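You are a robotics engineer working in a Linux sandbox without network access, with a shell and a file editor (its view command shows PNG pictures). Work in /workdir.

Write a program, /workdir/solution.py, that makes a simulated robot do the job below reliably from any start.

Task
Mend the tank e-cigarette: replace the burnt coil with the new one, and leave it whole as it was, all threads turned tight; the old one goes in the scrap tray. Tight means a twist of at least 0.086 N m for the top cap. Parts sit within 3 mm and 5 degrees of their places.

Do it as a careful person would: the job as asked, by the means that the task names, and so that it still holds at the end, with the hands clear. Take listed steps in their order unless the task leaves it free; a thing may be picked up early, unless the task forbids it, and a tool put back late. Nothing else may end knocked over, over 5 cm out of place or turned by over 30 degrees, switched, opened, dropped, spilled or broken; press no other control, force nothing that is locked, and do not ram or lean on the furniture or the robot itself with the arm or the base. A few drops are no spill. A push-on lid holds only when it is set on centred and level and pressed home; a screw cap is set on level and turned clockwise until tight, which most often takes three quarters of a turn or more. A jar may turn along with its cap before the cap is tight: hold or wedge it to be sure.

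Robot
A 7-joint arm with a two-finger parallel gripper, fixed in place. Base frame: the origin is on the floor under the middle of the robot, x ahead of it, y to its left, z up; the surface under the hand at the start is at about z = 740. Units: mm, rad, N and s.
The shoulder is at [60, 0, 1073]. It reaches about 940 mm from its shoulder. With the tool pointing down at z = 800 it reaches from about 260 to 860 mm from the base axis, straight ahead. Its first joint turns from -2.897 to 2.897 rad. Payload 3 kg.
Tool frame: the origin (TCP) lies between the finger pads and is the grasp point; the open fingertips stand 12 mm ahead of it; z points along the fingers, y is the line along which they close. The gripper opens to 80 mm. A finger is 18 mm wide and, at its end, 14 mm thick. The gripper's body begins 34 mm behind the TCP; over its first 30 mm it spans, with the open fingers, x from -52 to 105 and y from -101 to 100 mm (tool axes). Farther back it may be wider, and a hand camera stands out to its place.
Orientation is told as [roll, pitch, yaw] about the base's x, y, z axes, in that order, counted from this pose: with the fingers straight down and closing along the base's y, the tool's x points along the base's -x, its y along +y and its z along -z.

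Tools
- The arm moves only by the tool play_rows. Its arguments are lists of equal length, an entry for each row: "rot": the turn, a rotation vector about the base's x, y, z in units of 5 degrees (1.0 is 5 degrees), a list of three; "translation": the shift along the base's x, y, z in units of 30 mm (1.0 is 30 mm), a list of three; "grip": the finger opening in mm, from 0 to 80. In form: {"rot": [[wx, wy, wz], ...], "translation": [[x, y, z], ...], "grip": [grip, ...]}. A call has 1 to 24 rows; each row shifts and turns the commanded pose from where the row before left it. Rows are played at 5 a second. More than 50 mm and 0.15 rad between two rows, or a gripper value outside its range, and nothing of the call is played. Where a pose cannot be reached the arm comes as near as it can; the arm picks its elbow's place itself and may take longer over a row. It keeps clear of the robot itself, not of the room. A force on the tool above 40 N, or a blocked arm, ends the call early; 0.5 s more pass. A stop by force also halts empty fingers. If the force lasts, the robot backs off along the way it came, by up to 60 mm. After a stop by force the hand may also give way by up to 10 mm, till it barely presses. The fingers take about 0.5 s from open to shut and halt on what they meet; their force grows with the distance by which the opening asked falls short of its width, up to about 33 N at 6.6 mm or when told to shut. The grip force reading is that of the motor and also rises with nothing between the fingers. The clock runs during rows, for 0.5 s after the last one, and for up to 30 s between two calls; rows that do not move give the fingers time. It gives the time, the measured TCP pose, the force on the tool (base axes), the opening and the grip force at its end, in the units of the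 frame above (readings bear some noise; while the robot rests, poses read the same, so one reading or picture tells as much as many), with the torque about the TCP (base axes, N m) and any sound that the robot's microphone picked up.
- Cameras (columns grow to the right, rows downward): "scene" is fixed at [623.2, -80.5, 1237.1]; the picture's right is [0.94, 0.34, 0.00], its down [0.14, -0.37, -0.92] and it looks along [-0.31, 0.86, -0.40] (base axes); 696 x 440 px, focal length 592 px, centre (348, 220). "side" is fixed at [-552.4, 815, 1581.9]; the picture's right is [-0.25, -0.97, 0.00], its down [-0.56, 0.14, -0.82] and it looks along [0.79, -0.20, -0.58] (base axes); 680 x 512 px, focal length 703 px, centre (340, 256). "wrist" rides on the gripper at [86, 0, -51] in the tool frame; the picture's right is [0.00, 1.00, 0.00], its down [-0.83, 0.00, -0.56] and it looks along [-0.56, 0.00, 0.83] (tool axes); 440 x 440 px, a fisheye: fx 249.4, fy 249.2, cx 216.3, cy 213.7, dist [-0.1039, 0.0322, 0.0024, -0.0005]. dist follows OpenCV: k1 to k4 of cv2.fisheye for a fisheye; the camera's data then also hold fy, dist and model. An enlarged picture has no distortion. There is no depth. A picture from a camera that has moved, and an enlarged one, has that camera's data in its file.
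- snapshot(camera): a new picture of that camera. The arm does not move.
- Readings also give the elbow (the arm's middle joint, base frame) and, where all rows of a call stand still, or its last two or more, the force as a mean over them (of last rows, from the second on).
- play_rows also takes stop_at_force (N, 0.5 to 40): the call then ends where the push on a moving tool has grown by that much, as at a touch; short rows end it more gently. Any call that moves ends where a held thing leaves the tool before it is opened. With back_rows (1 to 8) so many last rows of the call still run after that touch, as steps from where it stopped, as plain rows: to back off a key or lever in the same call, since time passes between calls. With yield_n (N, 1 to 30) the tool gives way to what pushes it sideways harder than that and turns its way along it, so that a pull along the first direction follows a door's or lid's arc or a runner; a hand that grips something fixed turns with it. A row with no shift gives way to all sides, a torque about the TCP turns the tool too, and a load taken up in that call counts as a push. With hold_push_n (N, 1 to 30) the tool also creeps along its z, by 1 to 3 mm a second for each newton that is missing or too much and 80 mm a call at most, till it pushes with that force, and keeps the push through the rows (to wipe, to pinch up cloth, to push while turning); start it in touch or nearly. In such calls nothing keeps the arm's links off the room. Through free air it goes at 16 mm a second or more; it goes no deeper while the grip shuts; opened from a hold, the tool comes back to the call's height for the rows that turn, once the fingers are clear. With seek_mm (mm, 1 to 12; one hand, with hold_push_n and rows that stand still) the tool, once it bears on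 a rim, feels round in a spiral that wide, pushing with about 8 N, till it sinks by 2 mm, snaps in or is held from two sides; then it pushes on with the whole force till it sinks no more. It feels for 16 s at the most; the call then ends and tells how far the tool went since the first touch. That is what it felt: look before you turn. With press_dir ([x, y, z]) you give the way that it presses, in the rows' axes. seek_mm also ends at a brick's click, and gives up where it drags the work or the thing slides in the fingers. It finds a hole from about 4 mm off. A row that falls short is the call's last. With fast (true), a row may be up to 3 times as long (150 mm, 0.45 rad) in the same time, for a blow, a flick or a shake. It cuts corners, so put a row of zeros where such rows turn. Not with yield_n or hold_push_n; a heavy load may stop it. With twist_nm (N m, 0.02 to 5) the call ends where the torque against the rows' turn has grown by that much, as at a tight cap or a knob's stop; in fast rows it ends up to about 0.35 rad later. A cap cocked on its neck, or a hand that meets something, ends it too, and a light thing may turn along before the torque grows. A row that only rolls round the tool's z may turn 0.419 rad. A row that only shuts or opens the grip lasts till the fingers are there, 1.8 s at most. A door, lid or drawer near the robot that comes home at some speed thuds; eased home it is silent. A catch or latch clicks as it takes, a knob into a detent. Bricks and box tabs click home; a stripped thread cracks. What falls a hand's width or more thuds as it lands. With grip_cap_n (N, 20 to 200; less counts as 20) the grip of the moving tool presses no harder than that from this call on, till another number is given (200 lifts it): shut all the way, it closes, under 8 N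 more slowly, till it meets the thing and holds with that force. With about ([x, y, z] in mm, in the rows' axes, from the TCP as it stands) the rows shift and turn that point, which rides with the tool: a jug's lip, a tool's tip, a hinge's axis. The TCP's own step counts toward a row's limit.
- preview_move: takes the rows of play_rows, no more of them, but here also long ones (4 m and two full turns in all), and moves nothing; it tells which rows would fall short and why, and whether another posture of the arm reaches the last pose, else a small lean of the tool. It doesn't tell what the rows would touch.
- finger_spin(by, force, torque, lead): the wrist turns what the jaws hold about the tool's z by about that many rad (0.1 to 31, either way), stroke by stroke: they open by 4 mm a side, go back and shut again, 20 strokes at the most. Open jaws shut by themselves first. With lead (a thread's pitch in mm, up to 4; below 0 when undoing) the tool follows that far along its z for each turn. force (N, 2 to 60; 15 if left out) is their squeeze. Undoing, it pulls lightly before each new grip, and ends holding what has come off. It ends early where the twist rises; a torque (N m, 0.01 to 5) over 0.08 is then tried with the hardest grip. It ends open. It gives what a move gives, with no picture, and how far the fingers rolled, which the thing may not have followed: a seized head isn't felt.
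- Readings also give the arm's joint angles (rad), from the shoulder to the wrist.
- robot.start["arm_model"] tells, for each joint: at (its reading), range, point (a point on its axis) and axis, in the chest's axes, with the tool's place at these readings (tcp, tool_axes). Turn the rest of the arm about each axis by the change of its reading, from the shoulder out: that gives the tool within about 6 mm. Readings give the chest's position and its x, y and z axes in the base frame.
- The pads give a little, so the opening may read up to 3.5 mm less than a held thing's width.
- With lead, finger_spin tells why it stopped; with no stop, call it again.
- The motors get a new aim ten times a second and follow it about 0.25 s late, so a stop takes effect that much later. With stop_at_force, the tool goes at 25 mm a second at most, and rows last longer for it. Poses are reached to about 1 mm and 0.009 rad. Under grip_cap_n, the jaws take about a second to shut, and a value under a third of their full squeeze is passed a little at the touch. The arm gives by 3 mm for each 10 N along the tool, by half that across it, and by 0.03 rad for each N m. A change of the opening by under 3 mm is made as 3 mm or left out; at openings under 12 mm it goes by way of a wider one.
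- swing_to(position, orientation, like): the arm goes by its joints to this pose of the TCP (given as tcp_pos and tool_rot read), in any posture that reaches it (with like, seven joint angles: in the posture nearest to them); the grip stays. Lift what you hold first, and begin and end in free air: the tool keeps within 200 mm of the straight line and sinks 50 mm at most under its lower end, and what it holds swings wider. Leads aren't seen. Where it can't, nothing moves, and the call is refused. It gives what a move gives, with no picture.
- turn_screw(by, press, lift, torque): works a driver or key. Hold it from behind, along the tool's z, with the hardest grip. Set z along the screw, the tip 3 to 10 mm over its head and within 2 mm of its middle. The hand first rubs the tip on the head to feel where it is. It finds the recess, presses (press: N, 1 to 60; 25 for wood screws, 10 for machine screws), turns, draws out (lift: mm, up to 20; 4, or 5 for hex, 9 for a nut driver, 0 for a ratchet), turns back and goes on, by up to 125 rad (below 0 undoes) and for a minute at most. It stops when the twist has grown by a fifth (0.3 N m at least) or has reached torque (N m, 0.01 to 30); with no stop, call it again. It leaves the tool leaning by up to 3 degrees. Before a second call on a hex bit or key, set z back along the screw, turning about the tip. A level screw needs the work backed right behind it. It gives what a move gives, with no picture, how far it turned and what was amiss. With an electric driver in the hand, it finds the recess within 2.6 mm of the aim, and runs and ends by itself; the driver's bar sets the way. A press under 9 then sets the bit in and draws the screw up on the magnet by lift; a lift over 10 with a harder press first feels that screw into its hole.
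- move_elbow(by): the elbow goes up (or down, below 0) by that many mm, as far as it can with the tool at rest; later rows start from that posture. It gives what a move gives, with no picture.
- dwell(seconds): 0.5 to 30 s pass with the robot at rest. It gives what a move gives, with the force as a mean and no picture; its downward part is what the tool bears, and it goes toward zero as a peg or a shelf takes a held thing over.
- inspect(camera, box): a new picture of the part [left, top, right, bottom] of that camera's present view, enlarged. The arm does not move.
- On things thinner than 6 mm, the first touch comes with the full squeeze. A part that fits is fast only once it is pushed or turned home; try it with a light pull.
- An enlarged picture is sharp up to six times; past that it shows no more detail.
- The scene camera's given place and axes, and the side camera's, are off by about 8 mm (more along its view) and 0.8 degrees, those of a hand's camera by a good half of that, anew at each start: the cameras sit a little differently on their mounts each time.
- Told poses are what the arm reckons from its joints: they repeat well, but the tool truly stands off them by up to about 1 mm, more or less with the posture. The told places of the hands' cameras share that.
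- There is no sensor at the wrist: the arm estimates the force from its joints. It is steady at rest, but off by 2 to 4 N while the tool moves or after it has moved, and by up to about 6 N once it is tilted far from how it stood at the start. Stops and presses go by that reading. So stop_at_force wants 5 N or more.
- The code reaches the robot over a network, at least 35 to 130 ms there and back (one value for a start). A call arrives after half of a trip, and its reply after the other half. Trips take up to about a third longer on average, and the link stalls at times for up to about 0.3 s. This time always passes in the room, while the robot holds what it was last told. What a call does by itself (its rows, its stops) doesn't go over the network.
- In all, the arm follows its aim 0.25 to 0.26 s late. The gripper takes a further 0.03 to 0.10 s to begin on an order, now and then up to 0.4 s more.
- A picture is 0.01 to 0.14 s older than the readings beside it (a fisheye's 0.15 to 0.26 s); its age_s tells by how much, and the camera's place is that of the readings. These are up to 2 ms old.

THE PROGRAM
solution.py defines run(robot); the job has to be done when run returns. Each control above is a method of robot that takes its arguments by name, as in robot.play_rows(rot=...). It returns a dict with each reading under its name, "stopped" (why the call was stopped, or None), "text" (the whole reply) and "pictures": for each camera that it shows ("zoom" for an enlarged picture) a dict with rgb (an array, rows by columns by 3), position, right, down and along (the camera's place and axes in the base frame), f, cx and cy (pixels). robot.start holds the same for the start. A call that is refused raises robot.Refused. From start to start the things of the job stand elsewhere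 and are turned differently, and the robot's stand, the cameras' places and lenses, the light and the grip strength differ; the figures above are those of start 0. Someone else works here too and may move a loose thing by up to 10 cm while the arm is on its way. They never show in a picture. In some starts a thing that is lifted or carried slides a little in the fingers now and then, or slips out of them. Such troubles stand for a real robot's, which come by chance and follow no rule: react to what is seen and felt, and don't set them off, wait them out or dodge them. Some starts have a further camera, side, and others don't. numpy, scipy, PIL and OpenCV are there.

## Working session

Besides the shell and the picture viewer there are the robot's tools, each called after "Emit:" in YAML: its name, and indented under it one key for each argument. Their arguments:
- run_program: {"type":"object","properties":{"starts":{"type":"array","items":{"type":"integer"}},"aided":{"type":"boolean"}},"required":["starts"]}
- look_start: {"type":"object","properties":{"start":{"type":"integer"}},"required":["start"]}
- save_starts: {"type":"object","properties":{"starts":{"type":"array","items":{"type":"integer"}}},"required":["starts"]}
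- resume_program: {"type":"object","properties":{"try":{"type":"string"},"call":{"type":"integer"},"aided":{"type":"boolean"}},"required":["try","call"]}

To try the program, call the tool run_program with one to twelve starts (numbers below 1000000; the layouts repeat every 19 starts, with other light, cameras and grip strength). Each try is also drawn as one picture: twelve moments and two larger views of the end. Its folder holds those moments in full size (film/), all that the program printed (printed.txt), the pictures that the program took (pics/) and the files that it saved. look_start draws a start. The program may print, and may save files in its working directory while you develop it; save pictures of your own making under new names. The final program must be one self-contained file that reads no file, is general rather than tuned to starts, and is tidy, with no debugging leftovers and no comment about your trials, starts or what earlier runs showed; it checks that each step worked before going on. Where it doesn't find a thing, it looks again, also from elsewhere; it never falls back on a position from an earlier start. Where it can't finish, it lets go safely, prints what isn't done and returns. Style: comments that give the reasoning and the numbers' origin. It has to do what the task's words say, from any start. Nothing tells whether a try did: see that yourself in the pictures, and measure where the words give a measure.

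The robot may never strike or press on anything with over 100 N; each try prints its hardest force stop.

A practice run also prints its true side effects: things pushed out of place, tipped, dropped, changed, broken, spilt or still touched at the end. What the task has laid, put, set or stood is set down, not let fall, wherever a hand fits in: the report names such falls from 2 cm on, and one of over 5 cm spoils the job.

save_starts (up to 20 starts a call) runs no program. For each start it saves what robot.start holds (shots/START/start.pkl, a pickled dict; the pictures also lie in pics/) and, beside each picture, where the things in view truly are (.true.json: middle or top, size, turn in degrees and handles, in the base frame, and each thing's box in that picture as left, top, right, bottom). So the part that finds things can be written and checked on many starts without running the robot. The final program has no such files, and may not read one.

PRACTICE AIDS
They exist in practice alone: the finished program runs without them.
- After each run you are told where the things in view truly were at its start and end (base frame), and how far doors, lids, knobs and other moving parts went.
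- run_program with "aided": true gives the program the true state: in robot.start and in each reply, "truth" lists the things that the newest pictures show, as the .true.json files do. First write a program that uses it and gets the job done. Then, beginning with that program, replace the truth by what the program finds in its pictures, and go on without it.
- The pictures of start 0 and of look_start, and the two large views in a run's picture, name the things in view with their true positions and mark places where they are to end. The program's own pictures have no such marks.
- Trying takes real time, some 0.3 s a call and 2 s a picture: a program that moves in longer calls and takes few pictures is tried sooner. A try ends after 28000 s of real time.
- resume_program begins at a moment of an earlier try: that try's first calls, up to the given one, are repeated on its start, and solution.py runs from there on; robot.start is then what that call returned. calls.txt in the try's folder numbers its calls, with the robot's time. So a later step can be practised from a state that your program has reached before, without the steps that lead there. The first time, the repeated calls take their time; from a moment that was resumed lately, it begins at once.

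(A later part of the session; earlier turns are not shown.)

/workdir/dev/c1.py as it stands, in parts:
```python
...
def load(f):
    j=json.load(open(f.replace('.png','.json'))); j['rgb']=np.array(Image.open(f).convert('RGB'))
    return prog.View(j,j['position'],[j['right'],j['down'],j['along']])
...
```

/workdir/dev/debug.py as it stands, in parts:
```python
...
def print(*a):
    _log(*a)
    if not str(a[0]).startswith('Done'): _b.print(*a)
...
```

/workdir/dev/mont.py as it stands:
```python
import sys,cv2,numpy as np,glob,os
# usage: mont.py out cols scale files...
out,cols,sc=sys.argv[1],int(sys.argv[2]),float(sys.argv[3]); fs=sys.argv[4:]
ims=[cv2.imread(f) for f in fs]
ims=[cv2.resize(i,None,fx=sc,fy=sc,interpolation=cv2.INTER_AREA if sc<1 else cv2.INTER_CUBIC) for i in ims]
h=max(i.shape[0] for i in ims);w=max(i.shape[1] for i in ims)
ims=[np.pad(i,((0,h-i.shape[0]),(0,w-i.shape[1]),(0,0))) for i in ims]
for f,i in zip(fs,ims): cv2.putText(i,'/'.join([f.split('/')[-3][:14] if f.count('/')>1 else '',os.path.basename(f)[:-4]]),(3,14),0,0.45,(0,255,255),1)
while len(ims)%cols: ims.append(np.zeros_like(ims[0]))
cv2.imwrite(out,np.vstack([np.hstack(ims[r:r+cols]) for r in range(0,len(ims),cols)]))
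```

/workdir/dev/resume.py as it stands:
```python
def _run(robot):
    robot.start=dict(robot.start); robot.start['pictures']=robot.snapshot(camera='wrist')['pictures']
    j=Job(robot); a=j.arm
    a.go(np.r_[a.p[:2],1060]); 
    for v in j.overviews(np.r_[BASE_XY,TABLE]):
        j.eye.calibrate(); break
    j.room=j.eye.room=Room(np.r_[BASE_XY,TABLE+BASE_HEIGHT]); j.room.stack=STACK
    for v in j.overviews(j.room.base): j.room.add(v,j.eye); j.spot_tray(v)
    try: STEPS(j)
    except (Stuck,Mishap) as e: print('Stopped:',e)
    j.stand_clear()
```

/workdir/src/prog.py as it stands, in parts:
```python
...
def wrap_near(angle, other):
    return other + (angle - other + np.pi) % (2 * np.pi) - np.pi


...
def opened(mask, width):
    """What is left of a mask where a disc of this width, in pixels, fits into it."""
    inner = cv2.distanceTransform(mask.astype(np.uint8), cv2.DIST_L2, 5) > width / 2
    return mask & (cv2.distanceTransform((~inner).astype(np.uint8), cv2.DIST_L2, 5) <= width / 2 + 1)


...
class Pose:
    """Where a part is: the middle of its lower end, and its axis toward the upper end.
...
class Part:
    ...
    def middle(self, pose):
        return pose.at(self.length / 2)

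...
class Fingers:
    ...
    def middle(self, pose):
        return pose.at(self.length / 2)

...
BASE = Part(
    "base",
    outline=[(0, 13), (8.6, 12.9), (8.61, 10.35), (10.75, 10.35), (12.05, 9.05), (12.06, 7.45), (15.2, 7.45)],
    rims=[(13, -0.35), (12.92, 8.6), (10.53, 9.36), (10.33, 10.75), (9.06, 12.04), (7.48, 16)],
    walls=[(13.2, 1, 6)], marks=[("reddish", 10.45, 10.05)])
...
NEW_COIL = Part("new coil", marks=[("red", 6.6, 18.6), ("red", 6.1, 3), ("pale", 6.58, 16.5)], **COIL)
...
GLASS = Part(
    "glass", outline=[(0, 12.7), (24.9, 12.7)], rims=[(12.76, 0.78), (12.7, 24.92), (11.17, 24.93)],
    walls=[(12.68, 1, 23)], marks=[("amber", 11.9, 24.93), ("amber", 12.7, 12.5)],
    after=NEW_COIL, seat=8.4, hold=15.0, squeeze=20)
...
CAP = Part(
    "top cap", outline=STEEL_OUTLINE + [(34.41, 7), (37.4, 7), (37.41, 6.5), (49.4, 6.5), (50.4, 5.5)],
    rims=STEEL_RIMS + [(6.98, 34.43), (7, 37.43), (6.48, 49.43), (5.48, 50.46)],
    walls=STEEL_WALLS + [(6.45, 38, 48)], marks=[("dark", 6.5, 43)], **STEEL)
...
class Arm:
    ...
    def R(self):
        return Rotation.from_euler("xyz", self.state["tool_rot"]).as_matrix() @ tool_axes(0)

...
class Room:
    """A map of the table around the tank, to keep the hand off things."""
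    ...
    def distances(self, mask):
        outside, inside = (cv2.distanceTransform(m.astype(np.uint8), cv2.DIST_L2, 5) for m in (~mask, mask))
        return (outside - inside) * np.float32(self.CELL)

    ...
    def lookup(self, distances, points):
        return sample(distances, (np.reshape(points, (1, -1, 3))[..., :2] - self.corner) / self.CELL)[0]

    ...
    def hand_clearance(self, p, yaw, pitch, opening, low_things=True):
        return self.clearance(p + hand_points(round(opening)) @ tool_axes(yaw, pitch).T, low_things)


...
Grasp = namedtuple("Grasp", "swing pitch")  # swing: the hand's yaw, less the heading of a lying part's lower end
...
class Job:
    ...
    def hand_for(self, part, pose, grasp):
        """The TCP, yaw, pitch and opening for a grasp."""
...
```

Emit:
run_program:
  starts: [600,601,602,603,604,605,606,607,608,609,610,611]
  aided: true

```text
start 600: the program ran to its end; ended at 406 s after 210 calls; force stops 0; side effects: none; picture: runs/040_start600/film.png
truly, at the start (base frame, mm): tank glass middle [389.0, 530.0, 846.0], turned -45.0 degrees; new coil middle [369.0, 638.0, 747.0], turned 1.0 degrees; top cap middle [389.0, 530.0, 855.0], turned -45.0 degrees; mouthpiece middle [389.0, 530.0, 877.0], turned -45.0 degrees; scrap tray top [233.0, 686.0, 744.0], turned -45.0 degrees; returned e-cigarette middle [383.0, 537.0, 793.0], turned -45.0 degrees; scrap tray middle [233.0, 686.0, 751.0], turned -45.0 degrees; coil block middle [502.0, 403.0, 748.0], turned -45.0 degrees
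truly, at the end (base frame, mm): tank glass middle [388.0, 530.0, 846.0], turned -8.0 degrees; new coil middle [389.0, 531.0, 844.0], turned -64.0 degrees; top cap middle [389.0, 531.0, 855.0], turned 114.0 degrees; mouthpiece middle [389.0, 531.0, 877.0], turned 114.0 degrees; burnt coil middle [234.0, 686.0, 754.0], turned -28.0 degrees; scrap tray top [233.0, 686.0, 744.0], turned -45.0 degrees; returned e-cigarette middle [382.0, 537.0, 793.0], turned -44.0 degrees; coil block middle [502.0, 403.0, 748.0], turned -45.0 degrees; scrap tray middle [233.0, 686.0, 751.0], turned -45.0 degrees; tank leaflet middle [692.0, 678.0, 873.0], turned -54.0 degrees

start 601: the program ran to its end; ended at 383 s after 183 calls; force stops 0; side effects: none; picture: runs/040_start601/film.png
truly, at the start (base frame, mm): tank glass middle [424.0, 566.0, 846.0], turned -45.0 degrees; new coil middle [433.0, 397.0, 747.0], turned 98.0 degrees; top cap middle [424.0, 566.0, 855.0], turned -45.0 degrees; mouthpiece middle [424.0, 566.0, 877.0], turned -45.0 degrees; scrap tray top [269.0, 721.0, 744.0], turned -45.0 degrees
truly, at the end (base frame, mm): tank glass middle [424.0, 566.0, 846.0], turned -5.0 degrees; new coil middle [424.0, 566.0, 845.0], turned -67.0 degrees; top cap middle [424.0, 566.0, 855.0], turned 114.0 degrees; mouthpiece middle [424.0, 566.0, 877.0], turned 114.0 degrees; burnt coil middle [269.0, 723.0, 754.0], turned -28.0 degrees; scrap tray top [269.0, 721.0, 744.0], turned -45.0 degrees; returned e-cigarette middle [417.0, 572.0, 793.0], turned -45.0 degrees; coil block middle [537.0, 438.0, 748.0], turned -45.0 degrees; scrap tray middle [269.0, 721.0, 751.0], turned -45.0 degrees; tank leaflet middle [610.0, 844.0, 873.0],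 turned -45.0 degrees
While trying to put the glass on: the glass isn't where it was.

start 602: the program ran to its end; ended at 378 s after 189 calls; force stops 0; side effects: none; picture: runs/040_start602/film.png
truly, at the start (base frame, mm): tank glass middle [389.0, 530.0, 846.0], turned -45.0 degrees; new coil middle [301.0, 535.0, 747.0], turned -45.0 degrees; top cap middle [389.0, 530.0, 855.0], turned -45.0 degrees; mouthpiece middle [389.0, 530.0, 877.0], turned -45.0 degrees; scrap tray top [233.0, 686.0, 744.0], turned -45.0 degrees; returned e-cigarette middle [383.0, 537.0, 793.0], turned -45.0 degrees; coil block middle [502.0, 403.0, 748.0], turned -45.0 degrees
truly, at the end (base frame, mm): tank glass middle [389.0, 530.0, 846.0], turned -37.0 degrees; new coil middle [389.0, 531.0, 844.0], turned -66.0 degrees; top cap middle [389.0, 531.0, 855.0], turned 103.0 degrees; mouthpiece middle [389.0, 531.0, 877.0], turned 103.0 degrees; burnt coil middle [234.0, 686.0, 754.0], turned -32.0 degrees; scrap tray top [233.0, 686.0, 744.0], turned -45.0 degrees; returned e-cigarette middle [382.0, 537.0, 793.0], turned -45.0 degrees; coil block middle [502.0, 403.0, 748.0], turned -45.0 degrees; tank leaflet middle [617.0, 703.0, 873.0], turned -35.0 degrees; scrap tray middle [233.0, 686.0, 751.0], turned -45.0 degrees

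start 603: the program ran to its end; ended at 444 s after 267 calls; force stops 0; side effects: none; picture: runs/040_start603/film.png
truly, at the start (base frame, mm): tank glass middle [460.0, 601.0, 846.0], turned -45.0 degrees; new coil middle [369.0, 748.0, 747.0], turned 146.0 degrees; top cap middle [460.0, 601.0, 855.0], turned -45.0 degrees; mouthpiece middle [460.0, 601.0, 877.0], turned -45.0 degrees; scrap tray top [372.0, 559.0, 744.0], turned 46.0 degrees
truly, at the end (base frame, mm): tank glass middle [459.0, 601.0, 846.0], turned -44.0 degrees; new coil middle [460.0, 601.0, 844.0], turned -67.0 degrees; top cap middle [460.0, 601.0, 855.0], turned 99.0 degrees; mouthpiece middle [460.0, 601.0, 877.0], turned 99.0 degrees; burnt coil middle [374.0, 560.0, 754.0], turned -32.0 degrees; scrap tray top [372.0, 559.0, 744.0], turned 46.0 degrees; returned e-cigarette middle [453.0, 607.0, 793.0], turned -45.0 degrees; scrap tray middle [372.0, 559.0, 751.0], turned 46.0 degrees; coil block middle [573.0, 474.0, 748.0], turned -45.0 degrees; tank leaflet middle [713.0, 747.0, 873.0], turned -49.0 degrees
While trying to put the new coil on: the new coil can't be made out in the fingers.

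start 604: the program ran to its end; ended at 397 s after 193 calls; force stops 0; side effects: none; picture: runs/040_start604/film.png
truly, at the start (base frame, mm): tank glass middle [460.0, 460.0, 846.0], turned -45.0 degrees; new coil middle [454.0, 383.0, 747.0], turned 164.0 degrees; top cap middle [460.0, 460.0, 855.0], turned -45.0 degrees; mouthpiece middle [460.0, 460.0, 877.0], turned -45.0 degrees; scrap tray top [304.0, 615.0, 744.0], turned -45.0 degrees; returned e-cigarette middle [453.0, 466.0, 793.0], turned -45.0 degrees; scrap tray middle [304.0, 615.0, 751.0], turned -45.0 degrees
truly, at the end (base frame, mm): tank glass middle [459.0, 460.0, 846.0], turned -23.0 degrees; new coil middle [460.0, 460.0, 845.0], turned -74.0 degrees; top cap middle [460.0, 460.0, 855.0], turned 114.0 degrees; mouthpiece middle [460.0, 460.0, 877.0], turned 114.0 degrees; burnt coil middle [305.0, 616.0, 754.0], turned -26.0 degrees; scrap tray top [304.0, 615.0, 744.0], turned -45.0 degrees; returned e-cigarette middle [453.0, 466.0, 793.0], turned -44.0 degrees; coil block middle [573.0, 332.0, 748.0], turned -45.0 degrees; tank leaflet middle [570.0, 712.0, 873.0], turned -50.0 degrees; scrap tray middle [304.0, 615.0, 751.0], turned -45.0 degrees

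start 605: the program ran to its end; ended at 398 s after 195 calls; force stops 0; side effects: none; picture: runs/040_start605/film.png
truly, at the start (base frame, mm): tank glass middle [600.0, 100.0, 846.0], turned -90.0 degrees; new coil middle [643.0, -40.0, 747.0], turned 101.0 degrees; top cap middle [600.0, 100.0, 855.0], turned -90.0 degrees; mouthpiece middle [600.0, 100.0, 877.0], turned -90.0 degrees; scrap tray top [600.0, 320.0, 744.0], turned -90.0 degrees; returned e-cigarette middle [600.0, 109.0, 793.0], turned -90.0 degrees; scrap tray middle [600.0, 320.0, 751.0], turned -90.0 degrees; coil block middle [590.0, -70.0, 748.0], turned -90.0 degrees
truly, at the end (base frame, mm): tank glass middle [600.0, 100.0, 846.0], turned 76.0 degrees; new coil middle [600.0, 100.0, 844.0], turned -113.0 degrees; top cap middle [600.0, 100.0, 855.0], turned 71.0 degrees; mouthpiece middle [600.0, 100.0, 877.0], turned 71.0 degrees; burnt coil middle [601.0, 321.0, 754.0], turned -70.0 degrees; scrap tray top [600.0, 320.0, 744.0], turned -90.0 degrees; returned e-cigarette middle [600.0, 109.0, 793.0], turned -89.0 degrees; coil block middle [590.0, -70.0, 748.0], turned -90.0 degrees; tank leaflet middle [857.0, -25.0, 873.0], turned -98.0 degrees; scrap tray middle [600.0, 320.0, 751.0], turned -90.0 degrees

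start 606: the program ran to its end; ended at 412 s after 208 calls; force stops 0; side effects: none; picture: runs/040_start606/film.png
truly, at the start (base frame, mm): tank glass middle [354.0, 636.0, 846.0], turned -45.0 degrees; new coil middle [332.0, 536.0, 747.0], turned -7.0 degrees; top cap middle [354.0, 636.0, 855.0], turned -45.0 degrees; mouthpiece middle [354.0, 636.0, 877.0], turned -45.0 degrees; scrap tray top [198.0, 792.0, 744.0], turned -45.0 degrees; returned e-cigarette middle [347.0, 643.0, 793.0], turned -45.0 degrees; coil block middle [467.0, 509.0, 748.0], turned -45.0 degrees
truly, at the end (base frame, mm): tank glass middle [353.0, 637.0, 846.0], turned 118.0 degrees; new coil middle [353.0, 637.0, 845.0], turned -145.0 degrees; top cap middle [353.0, 637.0, 855.0], turned -139.0 degrees; mouthpiece middle [353.0, 637.0, 877.0], turned -139.0 degrees; burnt coil middle [196.0, 778.0, 754.0], turned -33.0 degrees; scrap tray top [198.0, 792.0, 744.0], turned -45.0 degrees; returned e-cigarette middle [347.0, 643.0, 793.0], turned -45.0 degrees; coil block middle [467.0, 509.0, 748.0], turned -45.0 degrees; tank leaflet middle [531.0, 873.0, 873.0], turned -25.0 degrees; scrap tray middle [198.0, 792.0, 751.0], turned -45.0 degrees
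While trying to put the new coil on: the new coil isn't where it was.

start 607: the program ran to its end; ended at 463 s after 230 calls; force stops 0; side effects: none; picture: runs/040_start607/film.png
truly, at the start (base frame, mm): tank glass middle [600.0, 150.0, 846.0], turned -90.0 degrees; new coil middle [693.0, 261.0, 747.0], turned -127.0 degrees; top cap middle [600.0, 150.0, 855.0], turned -90.0 degrees; mouthpiece middle [600.0, 150.0, 877.0], turned -90.0 degrees; scrap tray top [600.0, 370.0, 744.0], turned -90.0 degrees
truly, at the end (base frame, mm): tank glass middle [600.0, 151.0, 846.0], turned -14.0 degrees; new coil middle [600.0, 150.0, 845.0], turned -87.0 degrees; top cap middle [600.0, 150.0, 855.0], turned 61.0 degrees; mouthpiece middle [600.0, 150.0, 877.0], turned 61.0 degrees; burnt coil middle [600.0, 370.0, 754.0], turned -73.0 degrees; scrap tray top [600.0, 370.0, 744.0], turned -90.0 degrees; returned e-cigarette middle [600.0, 159.0, 793.0], turned -89.0 degrees; tank leaflet middle [840.0, 72.0, 873.0], turned -95.0 degrees; coil block middle [590.0, -20.0, 748.0], turned -90.0 degrees; scrap tray middle [600.0, 370.0, 751.0], turned -90.0 degrees
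While trying to put the new coil on: the new coil isn't where it was.

start 608: the program ran to its end; ended at 366 s after 178 calls; force stops 0; side effects: none; picture: runs/040_start608/film.png
truly, at the start (base frame, mm): tank glass middle [424.0, 566.0, 846.0], turned -45.0 degrees; new coil middle [555.0, 520.0, 747.0], turned -102.0 degrees; top cap middle [424.0, 566.0, 855.0], turned -45.0 degrees; mouthpiece middle [424.0, 566.0, 877.0], turned -45.0 degrees; scrap tray top [269.0, 721.0, 744.0], turned -45.0 degrees
truly, at the end (base frame, mm): tank glass middle [425.0, 566.0, 846.0], turned 32.0 degrees; new coil middle [424.0, 566.0, 844.0], turned -67.0 degrees; top cap middle [424.0, 566.0, 855.0], turned 116.0 degrees; mouthpiece middle [424.0, 566.0, 877.0], turned 116.0 degrees; burnt coil middle [269.0, 723.0, 754.0], turned -28.0 degrees; scrap tray top [269.0, 721.0, 744.0], turned -45.0 degrees; returned e-cigarette middle [418.0, 572.0, 793.0], turned -44.0 degrees; coil block middle [537.0, 438.0, 748.0], turned -45.0 degrees; scrap tray middle [269.0, 721.0, 751.0], turned -45.0 degrees; tank leaflet middle [575.0, 848.0, 873.0], turned -42.0 degrees

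start 609: the program ran to its end; ended at 199 s after 104 calls; force stops 0; side effects: none; picture: runs/040_start609/film.png
truly, at the start (base frame, mm): tank glass middle [389.0, 530.0, 846.0], turned -45.0 degrees; new coil middle [460.0, 517.0, 747.0], turned -146.0 degrees; top cap middle [389.0, 530.0, 855.0], turned -45.0 degrees; mouthpiece middle [389.0, 530.0, 877.0], turned -45.0 degrees; scrap tray top [315.0, 464.0, 744.0], turned -97.0 degrees
truly, at the end (base frame, mm): tank glass middle [409.0, 432.0, 752.0], turned -51.0 degrees; new coil middle [460.0, 517.0, 747.0], turned -146.0 degrees; top cap middle [301.0, 577.0, 757.0], turned 9.0 degrees; mouthpiece middle [301.0, 577.0, 779.0], turned 9.0 degrees; burnt coil middle [317.0, 464.0, 754.0], turned -41.0 degrees; scrap tray top [315.0, 464.0, 744.0], turned -97.0 degrees; returned e-cigarette middle [382.0, 537.0, 793.0], turned -46.0 degrees; tank leaflet middle [628.0, 597.0, 873.0], turned -30.0 degrees; coil block middle [502.0, 403.0, 748.0], turned -45.0 degrees; scrap tray middle [315.0, 464.0, 751.0], turned -97.0 degrees
Stopped: the hand has no room to take the new coil. Not done: push in the new coil; set the glass on; screw the top cap tight, with its mouthpiece.

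start 610: the program ran to its end; ended at 459 s after 234 calls; force stops 0; side effects: none; picture: runs/040_start610/film.png
truly, at the start (base frame, mm): tank glass middle [460.0, 530.0, 846.0], turned -45.0 degrees; new coil middle [454.0, 426.0, 747.0], turned 154.0 degrees; top cap middle [460.0, 530.0, 855.0], turned -45.0 degrees; mouthpiece middle [460.0, 530.0, 877.0], turned -45.0 degrees; scrap tray top [304.0, 686.0, 744.0], turned -45.0 degrees; returned e-cigarette middle [453.0, 537.0, 793.0], turned -45.0 degrees; scrap tray middle [304.0, 686.0, 751.0], turned -45.0 degrees
truly, at the end (base frame, mm): tank glass middle [460.0, 531.0, 846.0], turned -43.0 degrees; new coil middle [460.0, 530.0, 844.0], turned 129.0 degrees; top cap middle [460.0, 530.0, 855.0], turned 122.0 degrees; mouthpiece middle [460.0, 530.0, 877.0], turned 122.0 degrees; burnt coil middle [305.0, 687.0, 754.0], turned -22.0 degrees; scrap tray top [304.0, 686.0, 744.0], turned -45.0 degrees; returned e-cigarette middle [453.0, 537.0, 793.0], turned -44.0 degrees; coil block middle [573.0, 403.0, 748.0], turned -45.0 degrees; scrap tray middle [304.0, 686.0, 751.0], turned -45.0 degrees; tank leaflet middle [721.0, 726.0, 873.0], turned -44.0 degrees
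While trying to put the new coil on: the new coil isn't where it was.
While trying to put the top cap on: the top cap slipped.

start 611: the program ran to its end; ended at 380 s after 197 calls; force stops 0; side effects: none; picture: runs/040_start611/film.png
truly, at the start (base frame, mm): tank glass middle [460.0, 601.0, 846.0], turned -45.0 degrees; new coil middle [364.0, 612.0, 747.0], turned 73.0 degrees; top cap middle [460.0, 601.0, 855.0], turned -45.0 degrees; mouthpiece middle [460.0, 601.0, 877.0], turned -45.0 degrees; scrap tray top [304.0, 757.0, 744.0], turned -45.0 degrees; returned e-cigarette middle [453.0, 607.0, 793.0], turned -45.0 degrees; scrap tray middle [304.0, 757.0, 751.0], turned -45.0 degrees; coil block middle [573.0, 474.0, 748.0], turned -45.0 degrees
truly, at the end (base frame, mm): tank glass middle [460.0, 601.0, 846.0], turned -43.0 degrees; new coil middle [460.0, 601.0, 845.0], turned -66.0 degrees; top cap middle [460.0, 601.0, 855.0], turned 103.0 degrees; mouthpiece middle [460.0, 601.0, 877.0], turned 103.0 degrees; burnt coil middle [301.0, 747.0, 754.0], turned -29.0 degrees; scrap tray top [304.0, 757.0, 744.0], turned -45.0 degrees; returned e-cigarette middle [453.0, 608.0, 793.0], turned -44.0 degrees; coil block middle [573.0, 474.0, 748.0], turned -45.0 degrees; tank leaflet middle [671.0, 774.0, 873.0], turned -55.0 degrees; scrap tray middle [304.0, 757.0, 751.0], turned -45.0 degrees
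```

```bash
cd /workdir; python dev/scan.py runs/040_start6* | cut -c1-330; tail -12 runs/040_start609/log.txt | cut -c1-200; ls runs/040_start609/pics | tail -8; tail -12 runs/040_start609/calls.txt | cut -c1-200; cat dev/mkr.sh
```

```text
040_start600 | spin-16.4, t162 pop, t253 snap, spin15.77 | fin 0.89/0.97 top 0.67/0.70 new 0.57/0.45 gla 0.69/1.00 bas 0.70/0.89 bur 0.77/1.00 mou 0.84/0.98
040_start601 | spin-16.4, t166 pop, t223 snap, t240 the glass isn't where it was., spin15.62 | fin 0.87/0.96 top 0.66/0.63 new 0.55/0.42 gla 0.72/1.00 bas 0.74/0.85 bur 0.81/1.00 mou 0.83/0.99
040_start602 | spin-16.4, t162 pop, t238 snap, spin15.79 | fin 0.88/0.95 top 0.72/0.89 new 0.55/0.51 gla 0.69/1.00 bas 0.71/0.73 bur 0.79/1.00 mou 0.81/1.00
040_start603 | t19 reach, t26 reach, spin-16.2, t164 pop, t199 reach, t201 reach, t202 reach, t206 reach, t207 reach, t208 reach, t208 reach, t210 reach, t217 the new coil can't be made out in the fingers., t233 reach, t241 reach, t297 snap, spin15.62 | fin 0.93/0.95 top 0.74/0.84 new 0.63/0.34 gla 0.73/1.00 bas 0.75/0.98 bur 0.
040_start604 | spin-16.4, t114 slid [-0.59  0.25  1.9   0.02 -0.01  0.  ], t168 pop, t248 snap, spin15.79 | fin 0.88/0.94 top 0.73/0.87 new 0.62/0.55 gla 0.77/1.00 bas 0.73/0.94 bur 0.79/1.00 mou 0.89/0.93
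040_start605 | spin-16.5, t163 pop, t255 snap, spin16.16 | fin 0.96/0.98 top 0.75/0.85 new 0.68/0.42 gla 0.67/1.00 bas 0.73/0.96 bur 0.78/1.00 mou 0.86/0.97
040_start606 | spin-16.2, t162 pop, t193 the new coil isn't where it was., t263 snap, spin15.16 | fin 0.90/0.97 top 0.74/0.95 new 0.63/0.00 gla 0.82/1.00 bas 0.77/0.94 bur 0.78/1.00 mou 0.88/0.98
040_start607 | spin-16.5, t166 pop, t197 the new coil isn't where it was., t313 snap, spin15.97 | fin 0.89/0.96 top 0.75/0.84 new 0.62/0.53 gla 0.73/1.00 bas 0.74/0.95 bur 0.79/1.00 mou 0.86/1.00
040_start608 | spin-16.2, t158 pop, t211 snap, spin15.79 | fin 0.94/0.96 top 0.71/0.95 new 0.63/0.50 gla 0.72/1.00 bas 0.75/0.95 bur 0.78/1.00 mou 0.86/1.00
040_start609 | spin-16.4, t168 pop, t192 the hand has no room to take the new coil. Not don | fin 0.97/0.96 top 0.78/0.97 new 0.68/0.98 gla 0.74/1.00 bas 0.88/1.00 bur 0.78/1.00
040_start610 | spin-16.4, t167 pop, t199 the new coil isn't where it was., t245 snap, t302 the top cap slipped., spin15.79 | fin 0.99/0.97 top 0.66/0.82 new 0.58/0.51 gla 0.76/1.00 bas 0.77/0.95 bur 0.78/1.00 mou 0.81/0.81
040_start611 | spin-16.2, t160 pop, t236 snap, spin15.9 | fin 0.83/0.92 top 0.78/0.99 new 0.65/0.46 gla 0.74/1.00 bas 0.73/0.98 bur 0.85/1.00 mou 0.84/0.99
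 93 t=184 play_r n=2  p=[317.4, 464.2, 776.8] q7=0.19 o=11.8 F=[-2.1, -2.2, 1.1] 
 94 t=186 play_r n=6 {'stop_at_force': 6} p=[316.9, 464.8, 766.7] q7=0.20 o=11.8 F=[-1.7, -0.9, 4.8] 
 95 t=187 play_r n=3  p=[317.0, 464.8, 764.8] q7=0.20 o=25.7 F=[-0.4, 0.6, 3.5] 
 96 t=188 play_r n=3  p=[316.9, 464.0, 805.2] q7=0.17 o=25.7 F=[-0.6, 0.4, -0.4] 
 97 t=190 play_r n=6  p=[316.6, 465.1, 870.3] q7=0.12 o=25.7 F=[-0.6, -1.5, 1.2] 
Done: put the burnt coil in the tray
 99 t=192 play_r n=9  p=[460.4, 516.5, 889.3] q7=0.10 o=59.8 F=[-0.6, -1.5, 1.3] 
   fit033 new coil   n=38 reach=14 foot [468.38 522.37 746.73] axis [-0.828 -0.559 -0.054] edges 0.81 colour 1.00  (6.7 px/mm, 1.3s)
Stopped: the hand has no room to take the new coil. Not done: push in the new coil; set the glass on; screw the top cap tight, with its mouthpiece.
102 t=196 play_r n=3  p=[460.3, 516.5, 889.3] q7=0.10 o=73.8 F=[-0.6, -1.4, 1.4] 
103 t=198 play_r n=3  p=[460.8, 516.5, 935.0] q7=0.08 o=73.8 F=[-1.1, -0.9, 0.9] 
104 t=199 play_r n=5  p=[459.9, 516.4, 1039.7] q7=0.06 o=73.8 F=[-1.9, -0.2, -0.1] 
108_zoom.json
108_zoom.png
115_wrist.json
115_wrist.png
117_zoom.json
117_zoom.png
118_wrist.json
118_wrist.png
93 183.8 s play_rows
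94 185.6 s play_rows
95 187.0 s play_rows
96 188.2 s play_rows
97 190.0 s play_rows
98 190.1 s snapshot
99 192.5 s play_rows
100 192.6 s inspect
101 194.1 s snapshot
102 196.3 s play_rows
103 197.5 s play_rows
104 199.1 s play_rows
#!/bin/sh
# usage: mkr.sh "x,y" stack "steps"
cd /workdir; cat src/prog.py dev/debug.py dev/resume.py > solution.py
printf 'BASE_XY=np.array([%s]); STACK=%s\ndef STEPS(j): %s\n' "$1" "$2" "$3" >> solution.py; python -c "import solution"
```

View /workdir/runs/040_start609/film.png

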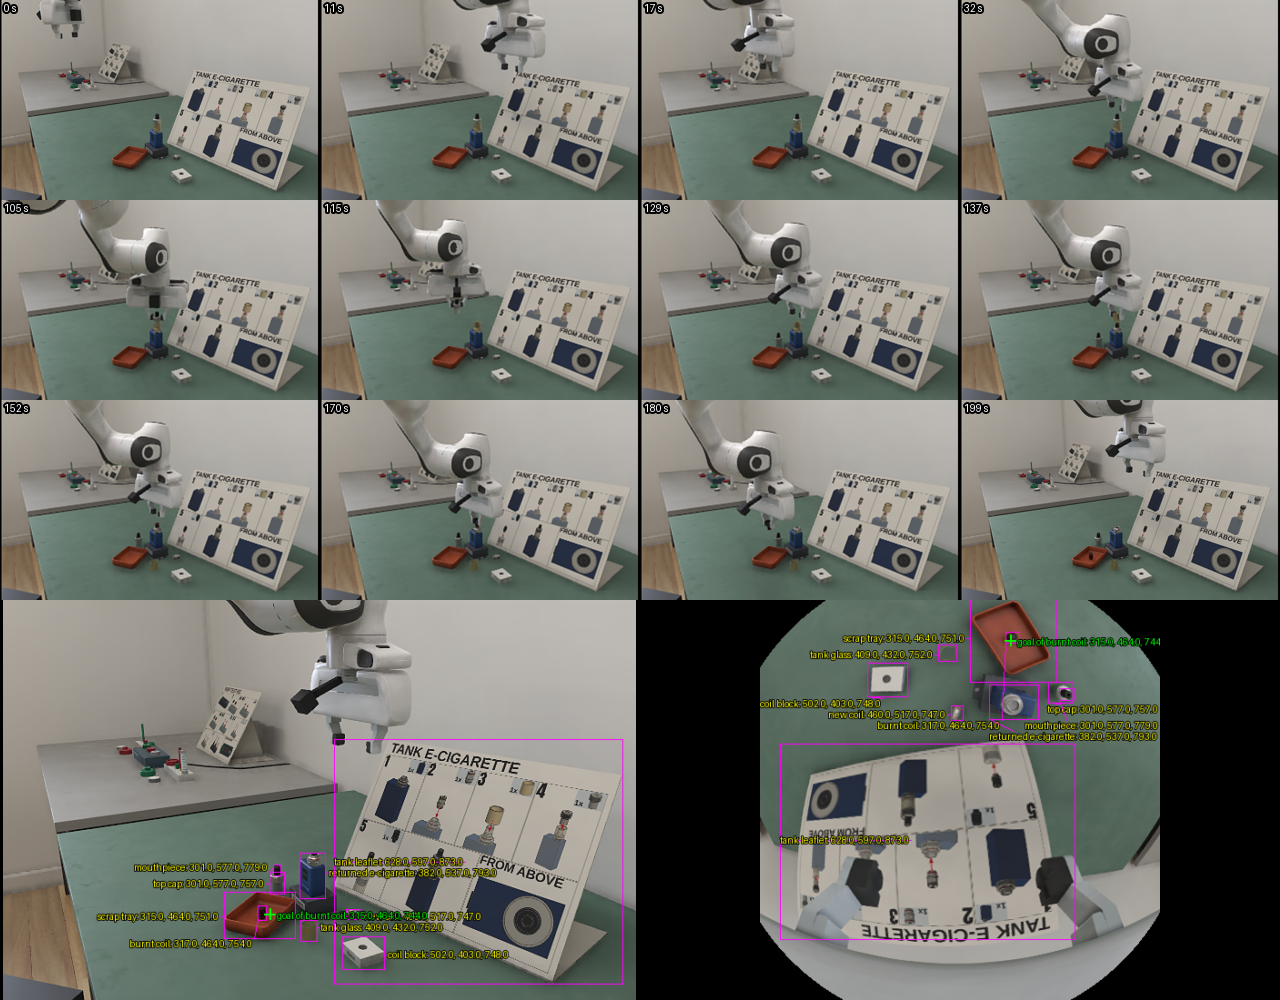

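View /workdir/runs/040_start609/map.png

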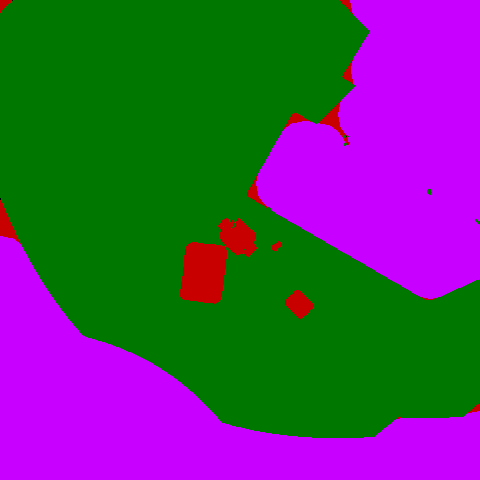

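```bash
cd /workdir; cat dev/resume.py; grep -m3 "top cap" runs/040_start609/log.txt; ls shots | tr '\n' ' '; cat > dev/t17.py <<'E'
import sys; sys.path.insert(0,'dev'); from rp import *
m=cv2.imread('runs/040_start609/map.png')[::-1]
base=np.array([389.,530,825.3]); room=Room(base)
room.bare=m[...,1]>0
room.to_tall=room.distances(opened(~room.bare,55)); 
room.votes[np.argmin([abs(wrap_near(np.radians(a),np.radians(135))-np.radians(135)) for a in range(0,360,5)])]=1
room.stack=BASE.top
pose=Pose([468.38,522.37,746.73],[-0.828,-0.559,-0.054]); mid=NEW_COIL.middle(pose)
room.bare|=np.linalg.norm(room.cells[...,:2]-mid[:2],axis=2)<22
room.to_low=room.distances(opened(~room.bare,3))
room.loose={CAP:Pose([301,577,740]),GLASS:Pose([409,432,740])}
print('to board',room.lookup(room.to_tall,mid))
j=Job.__new__(Job); j.room=room
res=[]
for k in range(-35,37):
  for pitch in (0,.125,-.125,.25,-.25,.375,-.375,.5,-.5,.62,-.62,.75,-.75):
    g=Grasp(k*np.pi/36,pitch); h=j.hand_for(NEW_COIL,pose,g)
    res.append((room.hand_clearance(*h,True),room.hand_clearance(*h,False),k*5,pitch,np.degrees(h[1]),h[0][2]))
res.sort(reverse=True)
for r in res[:25]: print(np.array(r))
E
python dev/t17.py
```

```text
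def _run(robot):
    robot.start=dict(robot.start); robot.start['pictures']=robot.snapshot(camera='wrist')['pictures']
    j=Job(robot); a=j.arm
    a.go(np.r_[a.p[:2],1060]); 
    for v in j.overviews(np.r_[BASE_XY,TABLE]):
        j.eye.calibrate(); break
    j.room=j.eye.room=Room(np.r_[BASE_XY,TABLE+BASE_HEIGHT]); j.room.stack=STACK
    for v in j.overviews(j.room.base): j.room.add(v,j.eye); j.spot_tray(v)
    try: STEPS(j)
    except (Stuck,Mishap) as e: print('Stopped:',e)
    j.stand_clear()
   fit003 top cap    n=1 reach=28 foot [388.6  530.36 837.29] axis [-0.    -0.001  1.   ] edges 0.78 colour 1.00  (3.8 px/mm, 0.2s)
   fit011 top cap    n=4 reach=5 foot [388.7  530.06 837.77] axis [ 0.001 -0.001  1.   ] edges 0.86 colour 0.97  (5.7 px/mm, 0.5s)
   fit012 top cap    n=4 reach=5 foot [388.71 530.01 837.65] axis [ 0.    -0.001  1.   ] edges 0.84 colour 0.97  (5.7 px/mm, 0.5s)
0 1 10 1000 11 12 13 14 15 16 17 18 19 2 20 21 22 23 24 25 26 27 28 29 3 30 31 32 33 34 35 36 37 4 5 500 501 502 503 504 505 506 507 508 509 510 511 512 513 514 515 516 517 518 519 520 521 522 523 524 525 526 527 528 529 530 531 532 533 534 535 536 537 538 539 6 7 8 9 to board [56.48]
[  4.33   4.33  -5.     0.12  29.02 753.89]
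[  3.81   3.81   0.     0.12  34.02 753.89]
[  2.98   2.98   5.     0.25  39.02 754.72]
[  2.61   2.61  -5.     0.    29.02 752.87]
[  2.4    2.4  -10.     0.    24.02 752.87]
[  1.17   1.17   0.     0.25  34.02 754.72]
[  0.9    0.9    5.     0.12  39.02 753.89]
[  0.88   2.26  10.     0.25  44.02 754.72]
[   0.68    0.68 -105.      0.75  -70.98  755.78]
[  0.27   0.27  55.    -0.75  89.02 780.24]
[   0.11    1.07 -105.      0.62  -70.98  755.86]
[  0.     0.   165.     0.12 199.02 753.89]
[  0.     0.     0.     0.    34.02 752.87]
[  0.     0.   -15.    -0.12  19.02 753.89]
[ -0.3   -0.3  -10.    -0.12  24.02 753.89]
[ -0.87  -0.87  -5.     0.25  29.02 754.72]
[ -1.56  -1.56  10.     0.12  44.02 753.89]
[ -1.84  -1.84  50.    -0.75  84.02 780.24]
[  -2.3     3.15 -110.      0.75  -75.98  755.78]
[ -2.35  -2.35   5.     0.    39.02 752.87]
[ -3.12  -1.63  15.     0.25  49.02 754.72]
[  -3.13    7.17 -110.      0.62  -75.98  755.86]
[ -3.15  -3.15 -10.     0.12  24.02 753.89]
[ -3.29  -3.29 170.     0.12 204.02 753.89]
[  -3.35   -3.35 -105.      0.5   -70.98  755.71]
```

Emit:
save_starts:
  starts: [609]

```text
shots/609: start.pkl, pics/000_scene.true.json, pics/000_wrist.true.json, pics/000_side.true.json
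```

```bash
cd /workdir; awk '/Done: put the burnt/{f=1} f{print; n++} n>48{exit}' runs/040_start603/log.txt | cut -c1-210; python - <<'E'
import json,glob,numpy as np
rows=[]
for d in sorted(glob.glob('/workdir/shots/*')):
    T={}
    for f in glob.glob(d+'/pics/*.true.json'):
        J=json.load(open(f))
        for t in (J if isinstance(J,list) else J.get('things',J.get('truth',[]))): T[t['name']]=t
    if 'new coil' in T and 'top cap' in T and 'tank leaflet' in T:
        c,k,b=(np.array(T[n]['middle']) for n in('new coil','top cap','tank leaflet'))
        a=np.radians(T['tank leaflet'].get('turn',T['tank leaflet'].get('turned',0)))
        n=np.array([-np.sin(a),np.cos(a)])
        rows.append((np.hypot(*(c-k)[:2]),(b-c)[:2]@n,(b-k)[:2]@n,np.hypot(c[0]-60,c[1]),int(d.split('/')[-1])))
print(T['tank leaflet']); R=np.array(rows); np.set_printoptions(suppress=True,precision=0)
print(len(R)); print(R[np.argsort(R[:,0])][:12]); print(R[np.argsort(R[:,1])][:12]); print(R[np.argsort(-R[:,3])][:6])
E
```

```text
Done: put the burnt coil in the tray
 96 t=192 play_r n=10  p=[368.6, 745.9, 889.5] q7=0.03 o=59.9 F=[-1.7, -1.2, 0.9] 
   fit028 new coil   n=38 reach=14 foot [377.64 742.19 747.05] axis [-0.824  0.563 -0.066] edges 0.71 colour 1.00  (6.8 px/mm, 1.2s)
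127 t=199 play_r n=18  p=[369.7, 750.4, 889.7] q7=-0.22 o=28.0 F=[-1.4, -1.3, 0.1] out of reach, approached as far as the arm can: row 4 (row 4: joint 4 at its end (1 is at the shoulder); short by 2.0 mm and 0.
128 t=201 play_r n=16  p=[369.9, 752.1, 795.0] q7=-0.35 o=28.0 F=[-1.0, 0.4, 0.2] out of reach, approached as far as the arm can: row 6 (row 6: joint 4 at its end (1 is at the shoulder); short by 2.0 mm and 0.1
   fit029 new coil   n=5 reach=10 foot [377.17 742.55 747.1 ] axis [-0.825  0.562 -0.059] edges 0.79 colour 1.00  (9.2 px/mm, 0.4s)
130 t=202 play_r n=10  p=[371.1, 754.2, 795.7] q7=-0.41 o=28.0 F=[-0.6, 0.3, 1.4] out of reach, approached as far as the arm can: row 1 (row 1: joint 4 at its end (1 is at the shoulder); short by 3.0 mm and 0.0
131 t=204 play_r n=8 {'stop_at_force': 9} p=[370.4, 754.3, 756.8] q7=-0.40 o=28.0 F=[-2.4, 0.7, 0.5] 
   fit030 new coil   n=5 reach=4 foot [377.1  742.43 747.83] axis [-0.823  0.565 -0.063] edges 0.90 colour 1.00  (11.7 px/mm, 0.4s)
133 t=206 play_r n=9  p=[370.3, 755.9, 756.3] q7=-0.62 o=28.0 F=[-2.0, 0.2, 0.1] out of reach, approached as far as the arm can: row 2 (row 2: joint 2, 4 at its end (1 is at the shoulder); short by 2.0 mm and 0
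134 t=207 play_r n=8  p=[371.5, 757.0, 756.9] q7=-0.69 o=28.0 F=[-1.5, 0.7, 1.6] out of reach, approached as far as the arm can: row 1 (row 1: joint 2, 4 at its end (1 is at the shoulder); short by 2.0 mm and 0
135 t=208 play_r n=7  p=[371.1, 757.8, 755.5] q7=-0.76 o=28.0 F=[-0.4, 0.5, 0.7] out of reach, approached as far as the arm can: row 1 (row 1: joint 2, 4 at its end (1 is at the shoulder); short by 2.0 mm and 0
136 t=208 play_r n=7  p=[371.4, 758.6, 755.5] q7=-0.83 o=28.0 F=[-0.2, 1.6, 0.6] out of reach, approached as far as the arm can: row 1 (row 1: joint 2, 4 at its end (1 is at the shoulder); short by 2.0 mm and 0
137 t=210 play_r n=7  p=[372.4, 759.4, 755.8] q7=-0.94 o=28.0 F=[-2.5, 1.0, -1.3] out of reach, approached as far as the arm can: row 2 (row 2: joint 2, 4 at its end (1 is at the shoulder); short by 4.0 mm and 
138 t=212 play_r n=6  p=[364.8, 748.7, 757.0] q7=-1.53 o=28.0 F=[0.4, 2.0, 0.7] 
139 t=213 play_r n=3 {'grip_cap_n': 33} p=[364.7, 748.7, 756.8] q7=-1.53 o=12.0 F=[0.4, 2.3, 0.8] 
140 t=214 play_r n=2  p=[365.3, 749.4, 768.7] q7=-1.46 o=12.0 F=[-1.1, 2.5, -0.9] 
   fit031 new coil   n=3 reach=4 foot [384.27 736.85 763.55] axis [-0.801  0.557 -0.221] edges 0.57 colour 0.00  (17.1 px/mm, 0.2s)
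   fit032 new coil   n=19 reach=12 foot [384.33 736.86 763.57] axis [-0.803  0.553 -0.222] edges 0.64 colour 0.00  (17.1 px/mm, 0.7s)
   fit033 new coil   n=14 reach=2 foot [380.64 739.9  761.88] axis [-0.865  0.495 -0.081] edges 0.59 colour 0.00  (15.9 px/mm, 0.3s)
143 t=217 play_r n=3  p=[365.1, 749.5, 768.8] q7=-1.46 o=12.0 F=[-1.1, 2.6, -1.0] 
While trying to put the new coil on: the new coil can't be made out in the fingers.
   fit034 new coil   n=3 reach=4 foot [384.   737.03 763.67] axis [-0.802  0.554 -0.223] edges 0.60 colour 0.00  (17.0 px/mm, 0.3s)
   fit035 new coil   n=19 reach=12 foot [384.1  736.96 763.69] axis [-0.803  0.554 -0.222] edges 0.66 colour 0.00  (17.1 px/mm, 0.6s)
   fit036 new coil   n=14 reach=2 foot [379.19 741.85 761.74] axis [-0.877  0.477 -0.053] edges 0.57 colour 0.00  (15.5 px/mm, 0.3s)
146 t=220 play_r n=3  p=[365.1, 749.5, 768.8] q7=-1.46 o=12.0 F=[-1.0, 2.6, -0.9] 
   fit037 new coil   n=3 reach=4 foot [382.93 737.71 761.69] axis [-0.82   0.572 -0.007] edges 0.58 colour 0.00  (16.6 px/mm, 0.3s)
   fit038 new coil   n=19 reach=12 foot [384.1  736.96 763.69] axis [-0.803  0.552 -0.223] edges 0.65 colour 0.00  (17.1 px/mm, 0.6s)
   fit039 new coil   n=14 reach=2 foot [380.9  739.64 762.04] axis [-0.863  0.499 -0.078] edges 0.59 colour 0.00  (16.0 px/mm, 0.3s)
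149 t=224 play_r n=3  p=[365.1, 749.5, 768.8] q7=-1.46 o=12.0 F=[-1.0, 2.5, -1.0] 
150 t=226 play_r n=8 {'stop_at_force': 8} p=[365.3, 749.1, 755.2] q7=-1.50 o=12.0 F=[-1.2, 1.6, 3.9] 
151 t=227 play_r n=3  p=[364.8, 749.3, 755.2] q7=-1.50 o=25.8 F=[-2.0, 0.1, 4.6] 
152 t=229 play_r n=3  p=[365.0, 749.6, 755.2] q7=-1.50 o=39.5 F=[-2.7, 0.3, 4.2] 
153 t=230 play_r n=3  p=[364.7, 749.1, 798.6] q7=-1.43 o=39.8 F=[-2.8, -0.7, -0.5] 
154 t=233 play_r n=10  p=[363.6, 748.6, 1043.1] q7=-1.35 o=39.8 F=[-0.5, 1.5, -0.5] out of reach, approached as far as the arm can: row 9 (row 9: the arm is stretched; short by 17.0 mm and 0.0 rad)
155 t=236 play_r n=14  p=[398.8, 509.0, 1059.8] q7=0.10 o=39.8 F=[-1.8, 1.1, -0.7] 
   fit040 new coil   n=38 reach=12 foot [384.85 737.46 747.7 ] axis [-0.84   0.539 -0.06 ] edges 0.63 colour 0.96  (2.8 px/mm, 1.3s)
158 t=241 play_r n=16  p=[378.8, 713.5, 1058.9] q7=0.09 o=59.9 F=[-3.0, 1.9, 0.5] out of reach, approached as far as the arm can: row 9 (row 9: the arm is stretched; short by 30.0 mm and 0.017 rad)
159 t=244 play_r n=9  p=[376.3, 742.1, 890.7] q7=0.08 o=59.9 F=[-2.9, 0.3, -0.5] 
   fit041 new coil   n=38 reach=14 foot [382.58 737.95 747.06] axis [-0.847  0.528 -0.065] edges 0.68 colour 1.00  (6.8 px/mm, 1.4s)
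172 t=250 play_r n=9  p=[372.9, 742.9, 794.2] q7=0.36 o=35.8 F=[-2.3, 0.4, 0.5] 
   fit042 new coil   n=5 reach=10 foot [383.02 738.34 747.51] axis [-0.847  0.529 -0.064] edges 0.80 colour 0.99  (9.0 px/mm, 0.5s)
174 t=252 play_r n=2  p=[373.8, 743.0, 794.7] q7=0.36 o=35.8 F=[-2.6, 0.0, 0.5] 
175 t=254 play_r n=8 {'stop_at_force': 9} p=[373.4, 742.6, 756.3] q7=0.36 o=35.8 F=[-1.9, 2.0, 0.2] 
   fit043 new coil   n=5 reach=4 foot [382.64 738.2  747.75] axis [-0.844  0.532 -0.063] edges 0.81 colour 0.99  (10.9 px/mm, 0.4s)
177 t=256 play_r n=3 {'grip_cap_n': 33} p=[373.5, 742.6, 756.5] q7=0.35 o=20.4 F=[-2.3, 2.3, -0.2] 
178 t=257 play_r n=2  p=[373.7, 742.9, 768.6] q7=0.36 o=20.4 F=[-1.8, 2.5, -1.1] 
   fit044 new coil   n=3 reach=4 foot [383.14 738.54 759.31] axis [-0.851  0.523 -0.048] edges 0.71 colour 0.99  (10.6 px/mm, 0.2s)
      held [  1.04 -10.24   9.41] [0.016 0.999 0.036]Traceback (most recent call last):
  File "<stdin>", line 9, in <module>
  File "<stdin>", line 9, in <genexpr>
KeyError: 'middle'
```

```bash
cd /workdir; python dev/mont.py /tmp/m.png 4 0.8 runs/040_start603/fit03[0123].jpg; python - <<'E'
import json,glob,numpy as np
rows=[]
for d in sorted(glob.glob('/workdir/shots/*')):
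    T={}
    for f in glob.glob(d+'/pics/*.true.json'):
        J=json.load(open(f))
        for t in (J if isinstance(J,list) else J.get('things',J.get('truth',[]))): T[t['name']]=t
print(T.get('tank leaflet'),T.get('new coil'),list(T))
E
```

```text
None {'name': 'new coil', 'centre': [617.0, 511.0, 747.0], 'size': [14.0, 14.0, 21.0], 'yaw': 103.0, 'tilt': 93, 'foot_top_z': [739.0, 755.0], 'box': [410, 310, 418, 319]} ['tank glass', 'new coil', 'top cap', 'mouthpiece', 'scrap tray']
```

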